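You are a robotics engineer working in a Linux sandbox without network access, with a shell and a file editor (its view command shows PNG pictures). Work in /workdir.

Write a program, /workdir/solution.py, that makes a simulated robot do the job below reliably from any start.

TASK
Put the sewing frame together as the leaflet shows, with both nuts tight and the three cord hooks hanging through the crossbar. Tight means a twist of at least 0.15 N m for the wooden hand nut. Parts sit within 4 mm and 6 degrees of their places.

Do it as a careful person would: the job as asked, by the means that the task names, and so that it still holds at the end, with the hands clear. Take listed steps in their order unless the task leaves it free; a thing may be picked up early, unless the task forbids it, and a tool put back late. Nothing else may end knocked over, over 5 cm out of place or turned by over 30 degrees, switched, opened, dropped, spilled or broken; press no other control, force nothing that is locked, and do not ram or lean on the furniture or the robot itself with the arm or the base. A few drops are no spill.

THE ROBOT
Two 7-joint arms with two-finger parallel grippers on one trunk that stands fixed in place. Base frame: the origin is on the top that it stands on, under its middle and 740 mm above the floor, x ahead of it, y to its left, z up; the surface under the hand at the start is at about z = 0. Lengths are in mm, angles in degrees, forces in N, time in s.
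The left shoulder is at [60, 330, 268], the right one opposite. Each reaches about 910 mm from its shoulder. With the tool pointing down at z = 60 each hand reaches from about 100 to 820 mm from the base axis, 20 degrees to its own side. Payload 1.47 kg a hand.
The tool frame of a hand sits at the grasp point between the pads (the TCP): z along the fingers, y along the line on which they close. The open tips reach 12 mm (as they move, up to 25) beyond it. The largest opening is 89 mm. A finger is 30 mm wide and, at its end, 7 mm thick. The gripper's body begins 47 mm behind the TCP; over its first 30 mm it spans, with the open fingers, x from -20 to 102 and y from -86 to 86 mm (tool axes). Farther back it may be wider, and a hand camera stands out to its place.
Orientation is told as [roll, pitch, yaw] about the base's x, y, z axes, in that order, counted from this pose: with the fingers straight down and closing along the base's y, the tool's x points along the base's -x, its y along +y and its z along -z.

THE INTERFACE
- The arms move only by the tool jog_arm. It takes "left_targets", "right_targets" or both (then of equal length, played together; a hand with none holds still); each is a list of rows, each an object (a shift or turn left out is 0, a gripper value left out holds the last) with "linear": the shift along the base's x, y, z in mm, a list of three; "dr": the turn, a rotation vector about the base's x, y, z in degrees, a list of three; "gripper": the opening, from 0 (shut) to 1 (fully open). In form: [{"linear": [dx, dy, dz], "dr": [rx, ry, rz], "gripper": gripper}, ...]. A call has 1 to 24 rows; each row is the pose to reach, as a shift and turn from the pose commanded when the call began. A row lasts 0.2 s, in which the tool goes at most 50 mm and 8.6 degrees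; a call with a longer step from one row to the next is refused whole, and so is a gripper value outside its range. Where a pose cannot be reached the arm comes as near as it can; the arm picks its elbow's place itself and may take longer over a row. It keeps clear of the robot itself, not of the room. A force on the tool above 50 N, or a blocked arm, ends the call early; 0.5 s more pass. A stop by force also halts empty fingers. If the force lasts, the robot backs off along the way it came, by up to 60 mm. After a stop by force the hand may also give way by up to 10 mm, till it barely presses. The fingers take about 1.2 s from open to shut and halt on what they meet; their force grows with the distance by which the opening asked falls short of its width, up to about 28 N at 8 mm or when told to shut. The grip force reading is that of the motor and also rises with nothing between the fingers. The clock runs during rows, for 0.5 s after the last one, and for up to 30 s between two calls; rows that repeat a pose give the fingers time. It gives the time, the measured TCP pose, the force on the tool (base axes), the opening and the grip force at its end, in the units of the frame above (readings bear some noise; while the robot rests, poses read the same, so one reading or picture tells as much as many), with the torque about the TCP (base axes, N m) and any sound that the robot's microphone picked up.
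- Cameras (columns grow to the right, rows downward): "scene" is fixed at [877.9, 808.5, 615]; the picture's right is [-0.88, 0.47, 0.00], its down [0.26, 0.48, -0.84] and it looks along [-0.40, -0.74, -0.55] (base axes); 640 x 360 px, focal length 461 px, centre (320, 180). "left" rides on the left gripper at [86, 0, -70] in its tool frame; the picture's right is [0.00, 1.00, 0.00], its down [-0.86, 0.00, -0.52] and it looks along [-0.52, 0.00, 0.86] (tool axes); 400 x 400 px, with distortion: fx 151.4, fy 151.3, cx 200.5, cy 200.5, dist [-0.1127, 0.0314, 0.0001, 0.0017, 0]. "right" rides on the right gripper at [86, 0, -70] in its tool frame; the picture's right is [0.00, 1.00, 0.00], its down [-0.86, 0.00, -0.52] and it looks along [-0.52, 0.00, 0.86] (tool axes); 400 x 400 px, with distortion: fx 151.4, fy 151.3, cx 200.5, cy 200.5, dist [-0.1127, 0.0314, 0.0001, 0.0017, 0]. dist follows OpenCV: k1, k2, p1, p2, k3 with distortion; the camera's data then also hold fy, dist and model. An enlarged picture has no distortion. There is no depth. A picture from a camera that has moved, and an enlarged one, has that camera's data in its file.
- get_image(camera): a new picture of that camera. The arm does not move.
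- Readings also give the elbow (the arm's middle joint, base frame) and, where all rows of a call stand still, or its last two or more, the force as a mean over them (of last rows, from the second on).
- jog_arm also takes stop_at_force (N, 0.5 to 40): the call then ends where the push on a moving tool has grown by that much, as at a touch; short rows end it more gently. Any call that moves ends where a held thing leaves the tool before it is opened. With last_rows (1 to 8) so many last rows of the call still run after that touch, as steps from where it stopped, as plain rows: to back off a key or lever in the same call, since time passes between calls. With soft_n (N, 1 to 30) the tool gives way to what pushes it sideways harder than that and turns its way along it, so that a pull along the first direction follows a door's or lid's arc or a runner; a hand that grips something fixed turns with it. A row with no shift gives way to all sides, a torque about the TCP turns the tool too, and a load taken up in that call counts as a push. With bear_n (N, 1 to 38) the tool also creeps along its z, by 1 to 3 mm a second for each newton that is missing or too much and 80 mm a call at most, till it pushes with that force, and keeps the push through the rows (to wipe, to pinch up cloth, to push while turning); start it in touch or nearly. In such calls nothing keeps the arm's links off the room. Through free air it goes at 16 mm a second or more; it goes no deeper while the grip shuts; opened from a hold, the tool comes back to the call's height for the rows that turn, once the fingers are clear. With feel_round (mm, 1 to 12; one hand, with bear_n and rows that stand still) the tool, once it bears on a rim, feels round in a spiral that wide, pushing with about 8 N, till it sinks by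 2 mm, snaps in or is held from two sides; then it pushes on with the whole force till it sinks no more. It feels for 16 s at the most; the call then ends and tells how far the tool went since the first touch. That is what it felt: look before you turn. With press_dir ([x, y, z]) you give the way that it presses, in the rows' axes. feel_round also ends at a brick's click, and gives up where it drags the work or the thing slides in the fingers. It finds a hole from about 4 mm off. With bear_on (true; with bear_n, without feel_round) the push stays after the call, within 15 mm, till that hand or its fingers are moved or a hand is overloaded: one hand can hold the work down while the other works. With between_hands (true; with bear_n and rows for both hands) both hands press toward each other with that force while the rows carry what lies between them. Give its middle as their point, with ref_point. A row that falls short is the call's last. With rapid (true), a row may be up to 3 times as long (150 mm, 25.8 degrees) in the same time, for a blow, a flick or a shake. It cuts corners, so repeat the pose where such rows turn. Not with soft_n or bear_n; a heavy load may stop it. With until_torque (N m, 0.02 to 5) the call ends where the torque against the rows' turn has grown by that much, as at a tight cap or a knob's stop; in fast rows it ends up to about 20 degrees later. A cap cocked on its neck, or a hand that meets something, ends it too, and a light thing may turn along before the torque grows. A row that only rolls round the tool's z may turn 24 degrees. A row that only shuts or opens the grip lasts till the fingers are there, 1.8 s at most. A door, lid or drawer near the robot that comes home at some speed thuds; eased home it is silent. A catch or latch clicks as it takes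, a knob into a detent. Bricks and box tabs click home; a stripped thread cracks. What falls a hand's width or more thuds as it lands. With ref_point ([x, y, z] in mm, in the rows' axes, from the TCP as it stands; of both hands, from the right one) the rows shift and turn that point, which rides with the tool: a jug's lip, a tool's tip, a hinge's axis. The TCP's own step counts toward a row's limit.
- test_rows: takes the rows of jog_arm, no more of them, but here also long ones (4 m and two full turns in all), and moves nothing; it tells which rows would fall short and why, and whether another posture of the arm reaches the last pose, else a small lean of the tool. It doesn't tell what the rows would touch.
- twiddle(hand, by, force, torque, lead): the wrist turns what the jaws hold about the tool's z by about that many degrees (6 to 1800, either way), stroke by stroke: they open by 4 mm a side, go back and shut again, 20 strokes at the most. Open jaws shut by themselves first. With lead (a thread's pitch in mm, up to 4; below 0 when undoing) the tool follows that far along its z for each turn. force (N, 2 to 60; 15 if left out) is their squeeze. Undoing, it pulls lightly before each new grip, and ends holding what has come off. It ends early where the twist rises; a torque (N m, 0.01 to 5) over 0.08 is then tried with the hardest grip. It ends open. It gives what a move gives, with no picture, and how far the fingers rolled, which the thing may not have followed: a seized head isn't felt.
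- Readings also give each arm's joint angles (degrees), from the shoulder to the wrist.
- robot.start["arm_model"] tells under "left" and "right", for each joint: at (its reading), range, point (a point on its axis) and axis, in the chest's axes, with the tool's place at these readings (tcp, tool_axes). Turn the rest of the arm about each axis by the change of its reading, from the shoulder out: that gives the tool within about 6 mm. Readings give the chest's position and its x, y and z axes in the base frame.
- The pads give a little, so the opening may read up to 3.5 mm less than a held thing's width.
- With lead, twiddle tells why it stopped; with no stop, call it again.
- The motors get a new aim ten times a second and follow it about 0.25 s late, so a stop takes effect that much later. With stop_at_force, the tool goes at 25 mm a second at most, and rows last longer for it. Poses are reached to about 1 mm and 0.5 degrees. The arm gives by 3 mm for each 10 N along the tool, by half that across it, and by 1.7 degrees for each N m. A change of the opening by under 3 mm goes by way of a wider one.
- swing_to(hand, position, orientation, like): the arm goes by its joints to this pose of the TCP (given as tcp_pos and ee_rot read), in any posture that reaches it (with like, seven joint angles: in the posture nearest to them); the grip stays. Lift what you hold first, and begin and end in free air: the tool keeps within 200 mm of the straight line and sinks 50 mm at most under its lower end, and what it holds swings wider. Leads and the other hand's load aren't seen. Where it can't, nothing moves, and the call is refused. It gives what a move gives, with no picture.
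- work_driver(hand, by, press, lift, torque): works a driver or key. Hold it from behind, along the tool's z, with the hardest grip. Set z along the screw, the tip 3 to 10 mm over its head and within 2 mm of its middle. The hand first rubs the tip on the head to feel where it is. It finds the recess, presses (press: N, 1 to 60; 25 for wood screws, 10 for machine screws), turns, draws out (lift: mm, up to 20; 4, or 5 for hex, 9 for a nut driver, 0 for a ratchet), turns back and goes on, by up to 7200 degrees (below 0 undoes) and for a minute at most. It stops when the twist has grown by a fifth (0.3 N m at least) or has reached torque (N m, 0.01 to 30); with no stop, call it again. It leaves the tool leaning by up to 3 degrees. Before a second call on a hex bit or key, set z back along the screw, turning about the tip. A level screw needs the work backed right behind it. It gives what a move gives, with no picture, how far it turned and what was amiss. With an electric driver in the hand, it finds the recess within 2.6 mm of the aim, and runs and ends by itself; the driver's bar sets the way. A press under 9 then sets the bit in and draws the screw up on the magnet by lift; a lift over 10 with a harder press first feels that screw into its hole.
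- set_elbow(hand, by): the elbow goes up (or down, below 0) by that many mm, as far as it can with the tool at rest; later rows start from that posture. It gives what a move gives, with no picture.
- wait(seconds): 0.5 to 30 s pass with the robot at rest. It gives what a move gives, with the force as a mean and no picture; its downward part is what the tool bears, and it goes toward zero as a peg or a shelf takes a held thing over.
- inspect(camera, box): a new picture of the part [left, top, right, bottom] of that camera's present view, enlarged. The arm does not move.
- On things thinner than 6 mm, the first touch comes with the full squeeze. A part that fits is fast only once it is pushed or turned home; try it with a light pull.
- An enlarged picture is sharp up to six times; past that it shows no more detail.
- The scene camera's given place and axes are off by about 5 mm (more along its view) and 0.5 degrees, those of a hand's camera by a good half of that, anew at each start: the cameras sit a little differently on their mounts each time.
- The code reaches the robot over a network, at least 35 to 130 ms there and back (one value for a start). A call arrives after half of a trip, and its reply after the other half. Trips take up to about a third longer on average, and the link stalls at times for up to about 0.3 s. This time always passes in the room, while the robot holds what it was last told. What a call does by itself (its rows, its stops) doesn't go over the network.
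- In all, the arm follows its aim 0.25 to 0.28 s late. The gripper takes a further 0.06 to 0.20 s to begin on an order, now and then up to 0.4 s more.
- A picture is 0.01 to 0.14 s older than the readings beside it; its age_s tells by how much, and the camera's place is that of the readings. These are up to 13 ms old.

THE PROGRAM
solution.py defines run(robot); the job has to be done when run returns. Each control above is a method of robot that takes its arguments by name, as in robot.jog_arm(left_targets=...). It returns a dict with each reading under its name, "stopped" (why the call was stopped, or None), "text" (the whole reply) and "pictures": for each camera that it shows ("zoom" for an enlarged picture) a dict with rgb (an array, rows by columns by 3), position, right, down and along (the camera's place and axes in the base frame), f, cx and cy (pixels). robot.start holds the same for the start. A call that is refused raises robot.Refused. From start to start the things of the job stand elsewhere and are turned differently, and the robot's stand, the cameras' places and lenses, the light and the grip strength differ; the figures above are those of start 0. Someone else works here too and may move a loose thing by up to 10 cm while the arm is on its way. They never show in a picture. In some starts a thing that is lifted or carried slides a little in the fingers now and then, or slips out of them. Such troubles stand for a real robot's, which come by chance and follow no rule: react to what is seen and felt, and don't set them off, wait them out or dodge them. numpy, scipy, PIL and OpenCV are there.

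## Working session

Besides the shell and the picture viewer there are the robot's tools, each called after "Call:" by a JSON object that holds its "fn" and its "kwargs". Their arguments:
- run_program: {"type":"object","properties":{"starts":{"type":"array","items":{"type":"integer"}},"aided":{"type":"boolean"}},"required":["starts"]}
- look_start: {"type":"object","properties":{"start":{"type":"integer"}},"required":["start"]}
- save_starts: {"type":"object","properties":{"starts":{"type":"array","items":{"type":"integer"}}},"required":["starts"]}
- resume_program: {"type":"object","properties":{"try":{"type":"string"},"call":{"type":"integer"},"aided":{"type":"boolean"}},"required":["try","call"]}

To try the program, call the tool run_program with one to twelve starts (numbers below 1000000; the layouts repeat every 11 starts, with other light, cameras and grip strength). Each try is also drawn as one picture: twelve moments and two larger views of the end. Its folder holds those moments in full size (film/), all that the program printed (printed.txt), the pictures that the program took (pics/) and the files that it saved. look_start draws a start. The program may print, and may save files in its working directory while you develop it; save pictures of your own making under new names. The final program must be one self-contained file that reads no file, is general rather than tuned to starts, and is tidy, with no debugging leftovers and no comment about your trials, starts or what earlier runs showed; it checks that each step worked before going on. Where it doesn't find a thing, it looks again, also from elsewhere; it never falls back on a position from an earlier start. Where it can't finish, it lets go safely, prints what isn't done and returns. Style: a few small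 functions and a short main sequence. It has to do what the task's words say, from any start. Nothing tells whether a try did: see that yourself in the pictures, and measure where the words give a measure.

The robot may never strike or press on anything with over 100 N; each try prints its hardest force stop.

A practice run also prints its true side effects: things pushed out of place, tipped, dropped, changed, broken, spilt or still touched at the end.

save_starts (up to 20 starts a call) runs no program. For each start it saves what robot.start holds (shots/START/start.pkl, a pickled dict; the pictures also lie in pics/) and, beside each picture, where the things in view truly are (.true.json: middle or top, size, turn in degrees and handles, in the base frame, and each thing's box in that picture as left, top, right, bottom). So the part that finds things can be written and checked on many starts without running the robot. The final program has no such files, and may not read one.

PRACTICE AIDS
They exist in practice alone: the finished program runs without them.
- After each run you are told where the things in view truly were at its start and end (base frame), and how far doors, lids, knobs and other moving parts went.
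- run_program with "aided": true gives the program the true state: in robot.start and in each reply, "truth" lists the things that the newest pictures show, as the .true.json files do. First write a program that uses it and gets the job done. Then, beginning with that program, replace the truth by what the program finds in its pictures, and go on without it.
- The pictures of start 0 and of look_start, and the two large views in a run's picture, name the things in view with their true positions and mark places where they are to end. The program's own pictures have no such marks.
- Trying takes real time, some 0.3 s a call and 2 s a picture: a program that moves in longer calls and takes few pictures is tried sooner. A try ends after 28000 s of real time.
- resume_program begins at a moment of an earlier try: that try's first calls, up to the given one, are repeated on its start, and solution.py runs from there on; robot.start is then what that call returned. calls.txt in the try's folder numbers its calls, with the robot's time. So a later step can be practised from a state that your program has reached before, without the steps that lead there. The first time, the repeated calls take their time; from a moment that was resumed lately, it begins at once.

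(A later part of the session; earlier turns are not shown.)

```bash
cd /workdir/dev; ls; wc -l p1_vision.py p2_hand.py p3_job.py p9_log.py; cat p1_vision.py
```

```text
an.py
base.py
drops.py
dv.py
e1.py
e2.py
e3.py
e4.py
ed.py
ev.sh
fit0.py
fixL.npy
lv.py
m1.py
m2.py
miss.py
mk.sh
old
old15
old16
old18
old22
p1_vision.py
p2_hand.py
p3_job.py
p3_job_half.bak
p8_a.py
p8_h.py
p8_i.py
p8_kin.py
p8_lab.py
p9_log.py
rep.py
seq.py
slides.py
slides2.py
sol.py
stl.py
t1.py
t16.py
t2.py
t21.py
t22.py
t23.py
t24.py
t25.py
t26.py
t3.py
t4.py
t5.py
t6.py
tfit.py
tfit2.py
thook.py
thook2.py
thook3.py
thook4.py
tl.pkl
tl.py
tr.sh
truthfit.pkl
ts.py
ts2.py
tsurvey.py
tsw.py
tum.py
x1.py
  467 p1_vision.py
  175 p2_hand.py
  719 p3_job.py
  121 p9_log.py
 1482 total
"""Assemble the sewing frame in the leaflet's order, guided by the hand cameras and by touch.

Lengths are in mm and angles in degrees. A pose is a 4 x 4 matrix. A part's own frame has its
origin in the middle of its underside, z up and y along its length.
"""
from contextlib import suppress
from dataclasses import dataclass, field
from itertools import product

import cv2
import numpy as np
from numpy.linalg import inv, norm
from scipy import ndimage, optimize
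from scipy.spatial.transform import Rotation

UP = np.array([0.0, 0.0, 1.0])


# ---------------------------------------------------------------- poses

def pose(xyz=(0, 0, 0), yaw=0.0, pitch=0.0, roll=0.0):
    T = np.eye(4)
    T[:3, :3] = Rotation.from_euler("xyz", [roll, pitch, yaw], degrees=True).as_matrix()
    T[:3, 3] = xyz
    return T


def tool_pose(xyz, yaw, pitch=0.0, roll=0.0):
    """A hand's pose from its readings; the fingers point down when pitch and roll are 0."""
    return pose(xyz, yaw, pitch, roll) @ np.diag([-1.0, 1.0, -1.0, 1.0])


def nudged(T, step):
    """T shifted by step[:3] and turned about its origin by step[3:], both in the outer axes."""
    out = T.copy()
    out[:3, :3] = Rotation.from_rotvec(step[3:], degrees=True).as_matrix() @ T[:3, :3]
    out[:3, 3] += step[:3]
    return out


def step_to(A, B):
    """The step that nudges pose A onto pose B."""
    turn = Rotation.from_matrix(B[:3, :3] @ A[:3, :3].T).as_rotvec(degrees=True)
    return np.r_[B[:3, 3] - A[:3, 3], turn]


def raised(T, height):
    return pose(UP * height) @ T


def placed(T, points):
    return np.asarray(points, float) @ T[:3, :3].T + T[:3, 3]


def yaw_of(T):
    return np.degrees(np.arctan2(-T[0, 1], T[1, 1]))


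def wrapped(angle, period=360.0):
    return (angle + period / 2) % period - period / 2


def unit(v):
    return v / np.maximum(norm(v, axis=-1, keepdims=True), 1e-9)


# ---------------------------------------------------------------- edge models of the parts
# A model has one row for each sample of an edge: point, tangent, the normals of the two faces
# that meet there, and a flag for smooth surfaces, which show an edge only as an outline.

def edge(a, b, face, other, smooth=0, gap=3.0):
    a, b = np.array(a, float), np.array(b, float)
    count = max(1, round(norm(b - a) / gap))
    share = (np.arange(count) + 0.5) / count
    rest = np.r_[unit(b - a), face, other, smooth]
    return np.c_[a + np.outer(share, b - a), np.tile(rest, (count, 1))]


def rectangle(dx, dy, x=0.0, y=0.0):
    return np.array([(1, 1), (-1, 1), (-1, -1), (1, -1)]) * [dx / 2, dy / 2] + [x, y]


def polygon(radius, sides, y=0.0):
    angle = np.arange(sides) * 2 * np.pi / sides
    return radius * np.c_[np.cos(angle), np.sin(angle)] + [0, y]


def circle(radius, y=0.0):
    sides = int(16 + 2 * radius)
    return polygon(radius / np.cos(np.pi / sides), sides, y)


def rim(corners, z, face=UP, gap=3.0):
    """A level outline, between a level face and the walls round it."""
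    return np.vstack([edge([*a, z], [*b, z], face, unit(np.r_[b[1] - a[1], a[0] - b[0], 0]), gap=gap)
                      for a, b in zip(corners, np.roll(corners, -1, axis=0))])


def slab(width, length, z, face=UP):
    """The outline of a long block, with its short ends sampled closely."""
    a, b, c, d = np.c_[rectangle(width, length), np.full(4, z)]
    return np.vstack([edge(p, q, face, unit(np.cross(q - p, UP)), gap=norm(q - p) / count)
                      for p, q, count in [(a, b, 10), (b, c, 30), (c, d, 10), (d, a, 30)]])


def hole(corners, z, gap=2.0):
    rows = rim(corners, z, gap=gap)
    rows[:, 9:12] = UP
    return rows


def ridges(corners, low, high):
    """The upright edges of a prism."""
    walls = rim(corners, 0, gap=np.inf)[:, 9:12]
    return np.vstack([edge([*c, low], [*c, high], walls[i - 1], walls[i]) for i, c in enumerate(corners)])


def flanks(corners, height):
    """The lower and upright edges of a prism."""
    return [rim(corners, 0, -UP, gap=5), ridges(corners, 0, height)]


def tube(a, b, radius, gap=3.0, flare=0.0):
    """A round rod whose axis is square to x, and whose radius grows by `flare` from a to b."""
    side = np.cross(unit(np.subtract(b, a, dtype=float)), [1, 0, 0])
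    ring = [c * np.array([1, 0, 0]) + s * side for c, s in polygon(1, 72)]
    return np.vstack([edge(a + radius * ring[i - 1], b + (radius + flare) * ring[i - 1], ring[i - 2] + ring[i - 1],
                           ring[i - 1] + ring[i], 1, gap) for i in range(len(ring))])


def turned(*profile):
    """A piece turned on the lathe, from its heights and radii."""
    walls = [tube(UP * z, UP * top, r, 2.5, end - r) for (z, r), (top, end) in zip(profile, profile[1:])]
    (foot, lower), (head, upper) = profile[0], profile[-1]
    return np.vstack([*walls, rim(circle(lower), foot, -UP), rim(circle(upper), head)])


def carried(T, rows):
    """A model moved to pose T."""
    return np.c_[placed(T, rows[:, :3]), (rows[:, 3:12].reshape(-1, 3) @ T[:3, :3].T).reshape(-1, 9), rows[:, 12]]


def box(size):
    return np.array(list(product((-0.5, 0.5), (-0.5, 0.5), (0, 1)))) * size


# Colours, as ranges of hue (degrees) and of chroma.
WOOD, BROWN, RED = ((24, 58), (15, 255)), ((5, 62), (8, 110)), ((-10, 23), (25, 255))
BLACK, BRASS = ((-180, 80), (0, 48)), ((34, 66), (25, 255))


@dataclass(eq=False)
class Kind:
    name: str
    size: tuple             # the box round it
    rest: float             # height of its underside where it is laid out
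    period: float           # turn after which it looks the same from above, 0 if round
    top: np.ndarray         # level edges that are seen from above
    tint: tuple             # its colour ...
    probes: list            # ... at these points
    sides: list = field(default_factory=list)       # further edges
    hidden: list = field(default_factory=list)      # edges that show once it is out of its holder
    details: list = field(default_factory=list)     # groups of points that deserve a close look
    least: float = 0.5      # the lowest score in a search that is worth a closer fit ...
    sure: float = 0.45      # ... and the lowest score of that fit that counts as a find
    solid: list = None      # boxes inside it, which hide what lies behind
    holds: "Kind" = None    # what stands or hangs in it ...
    holes: tuple = ()       # ... at these places along its length
    stands: "Kind" = None   # for a part on its side: its kind when it stands ...
    frame: np.ndarray = None    # ... and the pose of that kind's frame in its own

    def __post_init__(self):
        self.solid = self.solid or [box(np.subtract(self.size, 3)) + 1.5 * UP]
        for y in self.holes:
            self.top = np.vstack([self.top, carried(pose((0, y, self.holds.rest - self.rest)), self.holds.top)])
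        self.edges = np.vstack([self.top, *self.sides])


BOARD_TOP, BED_TOP = 12.0, 36.0
ROW_X, POST_Y, SLOT_Y = 35.0, 112.0, 50.0       # the bed's row of holes, the crossbar's slots
GROOVE_DEPTH, TENON, SHOULDER, POST_LENGTH, PITCH = 9.0, 28.0, 163.5, 210.0, 1.75
COLLAR_HEIGHT, BAR_HEIGHT, NUT_HEIGHT, HOOK_DROP, HOOK_LENGTH = 11.0, 14.0, 16.0, 49.0, 61.0
HEXAGON = polygon(33.9 / np.sqrt(3), 6)
TENON_CORNERS = np.array([placed(pose(yaw=turn), (8, y, 0))[:2] for turn in range(0, 360, 90) for y in (-6.8, 6.8)])
HOOK_WIRE = np.array([(0, y, z) for y, z in [(0, 49), (0, 18), (4.6, 13.4), (6.5, 8.6), (4.6, 3.8), (0, 1.8),
                                             (-4.6, 3.8), (-6.5, 8.6)]])
POST_TIP = np.vstack([rim(circle(3.5), POST_LENGTH, gap=1.5), tube((0, 0, 190), (0, 0, 204), 5.7, 1.5)])

BED = Kind("frame bed", (130, 274, BED_TOP), BOARD_TOP, 360,
           np.vstack([rim(rectangle(130, 274), BED_TOP, gap=6),
                      hole(rectangle(12.9, 159.2, ROW_X), BED_TOP, gap=5),
                      *[hole(rectangle(16.4, 16.4, ROW_X, y), BED_TOP) for y in (-POST_Y, POST_Y)]]),
           WOOD, [(x, y, BED_TOP) for x in (-40, 0) for y in (-100, 0, 100)],
           [rim(rectangle(130, 274), 0, -UP, gap=12)], least=0.35)
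STRIP = Kind("fence strip", (12, 158, 22), BOARD_TOP, 180, slab(11.7, 157.4, 22),
             BROWN, [(0, y, 22) for y in (-70, -35, 0, 35, 70)],
             [slab(11.7, 157.4, 0, -UP), ridges(rectangle(11.7, 157.4), 0, 22)])
POST = Kind("upright", (28, 28, POST_LENGTH), 16.0, 0,
            np.vstack([rim(circle(3.5), POST_LENGTH), rim(circle(12), SHOULDER), rim(circle(14), TENON + 6)]),
            WOOD, [(0, 0, z) for z in (50, 80, 110, 140, 170, 200)],
            [tube((0, 0, 45), (0, 0, 145), 9.5, 5), tube((0, 0, 168), (0, 0, 203), 5.7),
             rim(circle(14), TENON, -UP), rim(circle(12), SHOULDER - 4, -UP), rim(circle(6), POST_LENGTH - 6)],
            hidden=[rim(TENON_CORNERS, 1.1, -UP, gap=0.8), ridges(TENON_CORNERS, 2, 14)],
            details=[box((28, 28, 35)), box((24, 24, 20)) + UP * 155], least=0.25,
            solid=[box((13.4, 13.4, 130)) + UP * 33, box((19.5, 19.5, 4)) + UP * TENON])
COLLAR = Kind("collar", (36, 36, COLLAR_HEIGHT), BOARD_TOP, 0,
              np.vstack([rim(circle(18), COLLAR_HEIGHT), hole(circle(6.5), COLLAR_HEIGHT)]),
              BLACK, [(*p, COLLAR_HEIGHT) for p in polygon(12, 6)], [rim(circle(18), 0, -UP)], least=0.4,
              solid=[box((25, 25, 9)) + UP])
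BAR = Kind("crossbar", (26, 262, BAR_HEIGHT), 20.0, 180,
           np.vstack([rim(rectangle(26, 262), BAR_HEIGHT, gap=5),
                      *[hole(circle(6.65, y), BAR_HEIGHT) for y in (-POST_Y, POST_Y)],
                      *[hole(rectangle(6.6, 22.4, 0, y), BAR_HEIGHT, 2.5) for y in (-SLOT_Y, 0, SLOT_Y)]]),
           WOOD, [(0, y, BAR_HEIGHT) for y in (-125, -80, -25, 25, 80, 125)],
           flanks(rectangle(26, 262), BAR_HEIGHT), least=0.35)
NUT = Kind("hand nut", (39, 34, NUT_HEIGHT), BOARD_TOP, 60,
           np.vstack([rim(HEXAGON, NUT_HEIGHT, gap=2.5), hole(circle(6.3), NUT_HEIGHT)]),
           RED, [(*p, NUT_HEIGHT) for p in polygon(12, 6)],
           flanks(HEXAGON, NUT_HEIGHT), least=0.35, solid=[box((24, 24, 14)) + UP])
HOOK = Kind("cord hook", (20, 20, HOOK_LENGTH), 27.0, 0, rim(circle(9.8), HOOK_LENGTH),
            BRASS, [(*p, HOOK_LENGTH) for p in polygon(6, 6)],
            [rim(circle(9.8), HOOK_DROP, -UP), tube((0, 0, HOOK_DROP), (0, 0, HOOK_LENGTH), 10, 2)],
            hidden=[tube(a, b, 1.8, 1.5) for a, b in zip(HOOK_WIRE, HOOK_WIRE[1:])], least=0.4,
            solid=[box((13, 13, 10)) + UP * 50])
RACK = Kind("hook rack", (30, 150, 64), BOARD_TOP, 180, slab(30, 150, 64),
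            BROWN, [(0, y, 64) for y in (-68, -22, 22, 68)], least=0.35, holds=HOOK, holes=(-45, 0, 45))
STAND = Kind("stand", (44, 140, 32), BOARD_TOP, 180, slab(44, 140, 32),
             BROWN, [(x, y, 32) for x in (-15, 15) for y in (-62, 0, 62)], least=0.25, holds=POST, holes=(-40, 40))


def laid(kind, size, period, frame, edges):
    """A kind of part as it lies on its side."""
    edges = carried(frame, np.vstack(edges))
    one, two = edges[:, 8] > 0.01, edges[:, 11] > 0.01
    top = edges[np.where(edges[:, 12] > 0, one != two, one | two) & (abs(edges[:, 5]) < 0.6)]
    top[:, 2] = np.round(top[:, 2] / 12) * 12
    side = Kind(kind.name, size, BOARD_TOP, period, top, kind.tint, placed(frame, kind.probes) * (0.5, 0.9, 1),
                least=0.25, sure=0.36, stands=kind, frame=frame)
    side.edges = edges
    return side


LYING_STRIP = laid(STRIP, (22, 158, 12), 180, pose((-11, 0, 5.9), pitch=90), [STRIP.edges])
LYING_POST = laid(POST, (28, POST_LENGTH, 26), 360, pose((0, -105, 14), roll=-90.5),
                  [turned((0, 9), (TENON, 9)), turned((SHOULDER, 5.7), (204, 5.7), (POST_LENGTH, 3.5)),
                   turned((TENON, 14), (34, 14), (41, 9.5), (151, 9.5), (158, 12), (SHOULDER, 12))])
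LYING_HOOKS = [laid(HOOK, (20, HOOK_LENGTH, 22), 360, pose((0, -30, 2), roll=-81) @ pose(yaw=turn),
                    [HOOK.edges, *HOOK.hidden]) for turn in (90, -90)]
LYING = [LYING_STRIP, LYING_POST, *LYING_HOOKS]


# ---------------------------------------------------------------- seeing

class View:
    """A picture. `mount` is the camera's error: a step in its own axes."""

    def __init__(self, picture, mount):
        self.picture, self.mount, self.told = picture, mount, camera_pose(picture)
        self.rgb = picture["rgb"].astype(np.float32)
        self.solids = []    # poses and boxes of what is in the way
        self.own = []       # boxes inside the part that is looked at
        self.blots = np.zeros(self.rgb.shape[:2], np.uint8)

    def camera(self):
        return self.told @ nudged(np.eye(4), self.mount)

    def project(self, points):
        p, local = self.picture, placed(inv(self.camera()), points)
        xy = local[..., :2] / np.maximum(local[..., 2:], 1.0)
        return lens(p, xy) - 0.5

    def scale(self, point):
        """Pixels for each mm at this point."""
        return self.picture["f"] / max(placed(inv(self.camera()), point)[2], 20.0)

    def shows(self, points, solids=()):
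        """Which points lie in the picture with nothing known in front of them."""
        uv, eye = self.project(points), self.camera()[:3, 3]
        inside = np.all((uv > 3) & (uv < np.array(self.rgb.shape[1::-1]) - 4), axis=-1)
        inside[inside] = self.blots[tuple(uv[inside].round().astype(int).T[::-1])] == 0
        for T, corners in [*self.solids, *solids]:
            start = placed(inv(T), eye)
            ray = placed(inv(T), np.asarray(points)[inside]) - start + 1e-6
            a, b = (corners[0] - start) / ray, (corners[-1] - start) / ray
            enter, leave = np.minimum(a, b).max(axis=-1), np.maximum(a, b).min(axis=-1)
            inside[inside] = ~((enter < leave) & (enter < 1) & (leave > 0))
        return inside

    def visible(self, edges, T):
        """The rows of a model that can be seen with the part at pose T."""
        ray = placed(inv(T), self.camera()[:3, 3]) - edges[:, :3]
        one, two = (ray * edges[:, 6:9]).sum(axis=1) > 0, (ray * edges[:, 9:12]).sum(axis=1) > 0
        edges = edges[np.where(edges[:, 12] > 0, one != two, one | two)]
        return edges[self.shows(placed(T, edges[:, :3]), [(T, corners) for corners in self.own])]

    def blot(self, edges, T):
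        """Leave the edges of a known part out of account."""
        rows = carried(T, self.visible(edges, T))
        ends = np.stack([self.project(rows[:, :3] + reach * rows[:, 3:6]) for reach in (-3, 3)], axis=1)
        cv2.polylines(self.blots, ends.round().astype(np.int32), False, 1, int(3 * self.scale(T[:3, 3])) + 2)

    def sample(self, uv, image=None):
        """Values of the picture, or of a map of it, at these pixels."""
        image = self.rgb if image is None else image
        flat = uv.reshape(-1, 2).astype(np.float32)
        grid = np.pad(flat, ((0, -len(flat) % 512 or 512), (0, 0))).reshape(-1, 512, 2)
        values = cv2.remap(image, grid, None, cv2.INTER_LINEAR, borderMode=cv2.BORDER_REPLICATE)
        return values.reshape(-1, image.shape[2])[:len(flat)].reshape(*uv.shape[:-1], -1)


def camera_pose(picture):
    T = pose(picture["position"])
    T[:3, :3] = Rotation.from_matrix(np.c_[picture["right"], picture["down"], picture["along"]]).as_matrix()
    return T


def lens(picture, xy):
    """Pixels for directions x / z, y / z in a camera's axes."""
    if picture.get("dist") is not None:
        k1, k2, p1, p2, k3 = picture["dist"]
        x, y = xy[..., :1], xy[..., 1:]
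        r2 = x * x + y * y
        skew = np.concatenate([2 * p1 * x * y + p2 * (r2 + 2 * x * x), p1 * (r2 + 2 * y * y) + 2 * p2 * x * y], -1)
        xy = xy * (1 + r2 * (k1 + r2 * (k2 + r2 * k3))) + skew
    return xy * picture["f"] + [picture["cx"], picture["cy"]]


def edge_field(rgb, blur):
    """Each pixel's edge direction as a doubled angle, of length near 1 on any clear edge."""
    image = cv2.GaussianBlur(np.log(rgb + 15), (0, 0), blur)
    gx, gy = [cv2.Sobel(image, cv2.CV_32F, dx, 1 - dx) * (blur / 8) for dx in (1, 0)]
    xx, yy, xy = (gx * gx).sum(axis=2), (gy * gy).sum(axis=2), (gx * gy).sum(axis=2)
    return np.dstack([yy - xx, -2 * xy]) / (xx + yy + 0.05 ** 2)[..., None]


def doubled(direction):
    x, y = np.moveaxis(unit(direction), -1, 0)
    return np.stack([x * x - y * y, 2 * x * y], axis=-1)


def trace(view, edges, T, reach):
    """Follow a model's visible edges in the picture, up to `reach` mm from where they are expected.

    Gives the model's points, the pixels found, the normals there and which points showed an edge.
    """
    edges = view.visible(edges, T)
    points = edges[:, :3]
    if not len(points):
        return points, np.zeros((0, 2)), np.zeros((0, 2)), np.zeros(0, bool)
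    uv = view.project(placed(T, points))
    along = unit(view.project(placed(T, points + 0.1 * edges[:, 3:6])) - uv)
    across = along[:, ::-1] * [-1, 1]
    band = max(reach * view.scale(placed(T, points.mean(axis=0))), 1.5)
    offsets = np.arange(-band - 3, band + 3.01, 0.25)
    line = uv[:, None] + offsets[:, None] * across[:, None]
    profile = np.mean([view.sample(line + k * along[:, None]) for k in (-1.5, 0, 1.5)], axis=0)
    slope = norm(ndimage.gaussian_filter1d(profile, 3.5, axis=1, order=1), axis=2) * 4
    strength = slope / (2.0 + 0.015 * profile.mean(axis=2))
    peak = (slope == ndimage.maximum_filter1d(slope, 7, axis=1)) & (abs(offsets) <= band) & (strength > 0.8)
    merit = peak * strength / (strength + 3) * np.exp(-(offsets / band) ** 2)
    return points, uv + offsets[merit.argmax(axis=1), None] * across, across, merit.max(axis=1) > 0


def misses(view, T, traced):
    points, found, across, seen = traced
    return ((view.project(placed(T, points[seen])) - found[seen]) * across[seen]).sum(axis=1)


def agreement(views, edges, T):
    """The share of a model's visible edges that the pictures bear out."""
    seen = np.concatenate([trace(view, edges, T, 0.4)[3] for view in views])
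    return seen.sum() / max(len(seen), 15)


def refine(views, edges, T, spread, reaches=(2.5, 1.2, 0.6, 0.4), axes=np.eye(4)):
    """Fit a model's pose to the pictures; `spread` is how far each step in `axes` may plausibly go."""
    spread, start = np.array(spread, float), inv(axes) @ T
    free, step = spread > 0, np.zeros(6)

    def moved(values):
        step[free] = values
        return axes @ nudged(start, step)

    def errors(values):
        at = moved(values)
        return np.concatenate([misses(view, at, t) for view, t in zip(views, traces)] + [3 * values / spread[free]])

    for reach in reaches:
        traces = [trace(view, edges, T, reach) for view in views]
        T = moved(optimize.least_squares(errors, step[free], loss="soft_l1", f_scale=0.5, max_nfev=12).x)
    return T


def match(views, edges, poses, blur):
    """How well a model's edges, blurred by so many mm, lie along the pictures' at each of some nearby poses."""
    poses, total, count = np.array(poses), np.zeros(len(poses)), 0
    middle = poses[len(poses) // 2]
    for view in views:
        rows = view.visible(edges, middle)
        if not len(rows):
            continue
        rows = rows[::len(rows) // 150 + 1]
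        strokes = edge_field(view.rgb, max(1.0, blur * view.scale(placed(middle, rows[:, :3].mean(axis=0)))))
        uv, ahead = [view.project(np.einsum("nij,kj->nki", poses[:, :3, :3], p) + poses[:, None, :3, 3])
                     for p in (rows[:, :3], rows[:, :3] + 0.1 * rows[:, 3:6])]
        total += (view.sample(uv, strokes) * doubled(ahead - uv)).sum(axis=(1, 2))
        count += len(rows)
    return total / max(count, 15)


def best_of(views, edges, poses, blur=1.0):
    scores = match(views, edges, poses, blur)
    return poses[np.argmax(scores) if scores.any() else len(poses) // 2]


def settle(views, kind, T):
    """Fit a part that may be tilted or at another height, by drawing poses ever closer round the best ones."""
    rng, middle, rolls = np.random.default_rng(0), pose(UP * kind.size[2] / 2), kind.stands is None
    ray = unit(placed(T, middle[:3, 3]) - views[0].camera()[:3, 3])

    def moved(step):
        return pose(ray * step[6]) @ T @ nudged(middle, step[:6]) @ inv(middle)

    mean, spread = np.zeros(7), np.diag(np.r_[1.5 + 0.04 * np.array(kind.size), 6, 6 * rolls, 6, 12] ** 2)
    for blur in np.geomspace(2.5, 0.6, 12):
        steps = rng.multivariate_normal(mean, spread, 200)
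        best = steps[np.argsort(-match(views, kind.edges, [moved(step) for step in steps], blur))[:20]]
        mean, spread = best.mean(axis=0), 0.4 * spread + 0.6 * np.cov(best.T)
    return refine(views, kind.edges, moved(mean), (3, 3, 3, 2, 2 * rolls, 2), (1.2, 0.7, 0.4), T)


def has_tint(view, kind, T):
    points = placed(T, kind.probes)
    rgb = view.sample(view.project(points))[view.shows(points)]
    (low, high), (pale, vivid) = kind.tint
    chroma = np.ptp(rgb, axis=1)
    hue = np.degrees(np.arctan2(np.sqrt(3) * (rgb[:, 1] - rgb[:, 2]), rgb @ (2, -1, -1))) * (chroma > 7)
    return len(rgb) > 1 and np.mean((low <= hue) & (hue <= high) & (pale <= chroma) & (chroma <= vivid)) >= 0.5


def sweep(view, kind, z, centre, half, cell=1.5):
    """Likely poses of a kind of part, standing level at height z within a square, the best first."""
    ticks = np.arange(-half, half + cell, cell)
    xs, ys = np.meshgrid(centre[0] + ticks, centre[1] + ticks)
    fields = {}
    for level in np.unique(kind.top[:, 2]):
        points = np.dstack([xs, ys, np.full_like(xs, z + level)])
        smooth = cv2.GaussianBlur(view.rgb, (0, 0), max(0.3, 0.4 * cell * view.scale([*centre[:2], z + level])))
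        fields[level] = edge_field(view.sample(view.project(points), smooth), 0.9) * view.shows(points)[..., None]
    radius = int(norm(kind.top[:, :2], axis=1).max() / cell) + 2
    turns = np.arange(0, kind.period, 120 / radius) if kind.period else [0.0]
    best, best_turn = np.full(xs.shape, -1.0), np.zeros(xs.shape)
    for turn in turns:
        score = 0.0
        for level, strokes in fields.items():
            rows, spin = kind.top[kind.top[:, 2] == level], pose(yaw=turn)
            column, row = np.round(placed(spin, rows[:, :3])[:, :2] / cell + radius).astype(int).T
            stamp = np.zeros((2 * radius + 1, 2 * radius + 1, 2), np.float32)
            np.add.at(stamp, (row, column), doubled(placed(spin, rows[:, 3:6])[:, :2]) / len(kind.top))
            for c in (0, 1):
                score = score + cv2.filter2D(strokes[..., c].copy(), -1, stamp[..., c].copy(),
                                             borderType=cv2.BORDER_CONSTANT)
        best_turn[score > best] = turn
        best = np.maximum(best, score)
    peaks = np.argwhere((best == ndimage.maximum_filter(best, 9)) & (best > 0.25))
    peaks = sorted(map(tuple, peaks), key=lambda at: -best[at])
    return [(best[at], pose([xs[at], ys[at], z], best_turn[at])) for at in peaks[:25]]
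```

```bash
cd /workdir/dev; cat p2_hand.py
```

```text
# ---------------------------------------------------------------- the hands

FULL_OPENING, TIP = 89.0, 25.0      # the fingertips reach up to TIP beyond the tool's origin
ARM_SPAN = 640.0                    # from the shoulder to the wrist, with the elbow a little bent
NEAREST = 280.0                     # a fallen part is not picked up nearer to the trunk than this


class Trouble(Exception):
    """A step went wrong; it may be tried again."""


class Hand:
    """One arm with its camera. Its pose is taken from the camera's, which reads more truly."""

    def __init__(self, robot, side):
        self.robot, self.side, self.sign = robot, side, 1 if side == "left" else -1
        self.reply, self.mount, self.bias = robot.start, np.zeros(6), np.zeros(6)
        self.optics = robot.start["pictures"][side]
        self.carriers = [inv(self.reading()) @ camera_pose(self.optics)]
        self.aim = self.reading()
        self.part = self.grasp = None       # what it holds, and that part's pose in the tool's frame
        self.hold_width = 0.0

    def __getitem__(self, name):
        return self.reply[f"{self.side}_{name}"]

    def call(self, control, **arguments):
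        try:
            self.reply = getattr(self.robot, control)(**arguments)
        except self.robot.Refused as refusal:
            raise Trouble(f"the robot refused: {refusal}") from refusal
        return self.reply["stopped"]

    def reading(self):
        return tool_pose(self["tcp_pos"], *self["ee_rot"][::-1])

    def pose(self):
        return nudged(self.reading(), self.bias)

    def yaw(self):
        """The hand's yaw, counted on from 180 the way its wrist has turned."""
        joints = self["joint angles"]
        rough = 180 + self.sign * (joints[6] - joints[0] - joints[2])
        return rough + wrapped(yaw_of(self.pose()) - rough)

    def carrier(self):
        """The camera's told pose in the tool's frame."""
        return nudged(self.carriers[0], np.mean([step_to(self.carriers[0], c) for c in self.carriers], axis=0))

    def solids(self):
        """Boxes that stand for the fingers, their links and the gripper's body."""
        half = self["width"] / 2
        boxes = [box((30, 14, 50)) + (0, s * (half + 7), -25) for s in (-1, 1)]
        boxes += [box((40, 41, 35)) + (0, s * (half + 24.5), -47) for s in (-1, 1)]
        return [(self.pose(), corners) for corners in [*boxes, box((70, 130, 250)) - UP * 304]]

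    def look(self, points, margin=10.0):
        """An enlarged picture of these points and a margin round them."""
        wide = View(self.optics, self.mount)
        wide.told = self.pose() @ self.carrier()
        uv, size = wide.project(np.array(points)), len(wide.rgb)
        half = np.ptp(uv, axis=0).max() / 2 + margin * wide.scale(np.mean(points, axis=0))
        half = np.clip(half, 0.06 * size, size / 2)
        middle = np.clip((uv.min(axis=0) + uv.max(axis=0)) / 2, half, size - half)
        frame = [int(v) for v in (*(middle - half), *(middle + half))]
        view = View(self.robot.inspect(camera=self.side, box=frame)["pictures"]["zoom"], self.mount)
        self.bias = step_to(self.reading(), view.told @ inv(self.carrier()))
        view.solids = self.solids()
        return view

    def reach(self, xyz):
        """How far the wrist is from the shoulder with the fingers pointing down at xyz."""
        return np.hypot(np.hypot(xyz[0] - 60, xyz[1] - 330 * self.sign) - 76, xyz[2] - 21)

    def within_reach(self, xyz):
        """The point, drawn toward the hand's own side of the bench as far as the arm needs."""
        home = np.array([420, 330 * self.sign, xyz[2]])
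        points = np.linspace((max(xyz[0], 350), *xyz[1:]), home, 30)
        return next((point for point in points if self.reach(point) < ARM_SPAN - 20), home)

    def slanted(self, xyz, yaw):
        """A pose with the fingers pointing half down and half toward the other hand."""
        return pose(xyz, roll=-45 * self.sign) @ tool_pose((0, 0, 0), yaw)

    def swing(self, xyz):
        """Go by the joints to the elbow-up posture, camera on the far side, shoulder turned from the leaflet."""
        bearing = np.degrees(np.arctan2(330 - xyz[1] * self.sign, xyz[0] - 60))
        self.call("swing_to", hand=self.side, position=[float(v) for v in xyz], orientation=[0, 0, 180],
                  like=[bearing + 30, -25, -25, 120, -10, 85, bearing])
        self.aim = self.pose()

    def follow(self, poses, pace=30.0, opening=None, **options):
        """Move through poses at so many mm a row; tells why it stopped early, if it did."""
        rows, last = [], self.aim
        for T in poses:
            step = step_to(last, T)
            spins = norm(step[:5]) + norm(T[:2, 2]) < 1e-6 and not self.part
            count = int(max(norm(step[:3]) / pace, norm(step[3:]) / (21 if spins else 7.5))) + 1
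            rows += [nudged(last, step * (i + 1) / count) for i in range(count)]
            last = T
        rows.append(last)
        grip = {} if opening is None else {"gripper": min(opening / FULL_OPENING, 1.0)}
        for first in range(0, len(rows), 24):
            steps = [step_to(self.aim, T).round(3) for T in rows[first:first + 24]]
            targets = [{"linear": s[:3].tolist(), "dr": s[3:].tolist(), **grip} for s in steps]
            stopped = self.call("jog_arm", **{f"{self.side}_targets": targets}, **options)
            if stopped:
                way, gone = unit(steps[-1][:3]), step_to(self.aim, self.pose())
                self.aim = pose(way * (way @ gone[:3])) @ self.aim if "stop_at_force" in options else self.pose()
                return stopped
            self.aim = rows[first:first + 24][-1]
        return None

    def go(self, *poses, **options):
        """Move through free air."""
        stopped = self.follow(poses, **options)
        self.check_hold()
        off = step_to(self.aim, self.pose())
        if stopped or norm(off[:3]) > 8:
            self.aim = self.pose()
            raise Trouble(f"the {self.side} hand did not get there: {stopped}")
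        self.aim = nudged(self.aim, off * [0.3, 0.3, 0.3, 0, 0, 0])

    def shift(self, by, **options):
        self.go(pose(by) @ self.aim, **options)

    def rise(self, height):
        """Go straight up to this height from wherever the hand has stopped."""
        for _ in range(3):
            self.aim = self.pose()
            if not self.follow([raised(self.aim, max(height - self.aim[2, 3], 0))]):
                return

    def press(self, by, force, pace=2.0):
        """Move gently until the push has grown by `force`; tells whether it met something."""
        stopped = self.follow([pose(by) @ self.aim], pace, stop_at_force=force)
        self.check_hold()
        return stopped is not None

    def steer(self, point, goal, within):
        """Bring a point of the tool's frame over a goal as closely as the arm's small steps allow."""
        for gain in (1.0, 0.7, 0.6, 0.6, 0.6):
            miss = goal - placed(self.pose(), point)
            if norm(miss[:2]) < within and abs(miss[2]) < 1.5:
                return
            self.follow([pose(gain * miss) @ self.aim])
            self.check_hold()

    def set_fingers(self, opening):
        self.call("jog_arm", **{f"{self.side}_targets": [{"gripper": min(opening / FULL_OPENING, 1.0)}]})

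    def check_hold(self):
        if self.part and self["width"] < max(self.hold_width - 4, self.hold_width / 2):
            part, self.part = self.part, None
            part.pose, part.lost = self.pose() @ self.grasp, True
            self.set_fingers(50)
            raise Trouble(f"the {part.kind.name} slipped out of the fingers")

    def let_go(self):
        self.part = None
        self.set_fingers(self["width"] + 16)

    def outline(self, opening=None):
        """Points on the hand, up to the wrist, and on what it holds, in the tool's frame."""
        half = (self["width"] if opening is None else opening) / 2
        points = [(x, s * y, z) for s in (-1, 1) for xs, y, z in
                  [((-15, 0, 15), half, TIP), ((-15, 0, 15), half + 9, TIP), ((-15, 15), half + 18, 5),
                   ((-18, 18), half + 42, -22), ((-35, 0, 35), 20, -47), ((-35, 0, 35), 50, -47),
                   ((55, 80, 102), 20, -50), ((-45, -60), 18, -75), ((-60,), 18, -120), ((0,), 60, -150)] for x in xs]
        points += [(*point, -170) for point in polygon(45, 12)]
        if self.part:
            points += list(placed(self.grasp, self.part.filling()))
        return np.array(points, float)
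```

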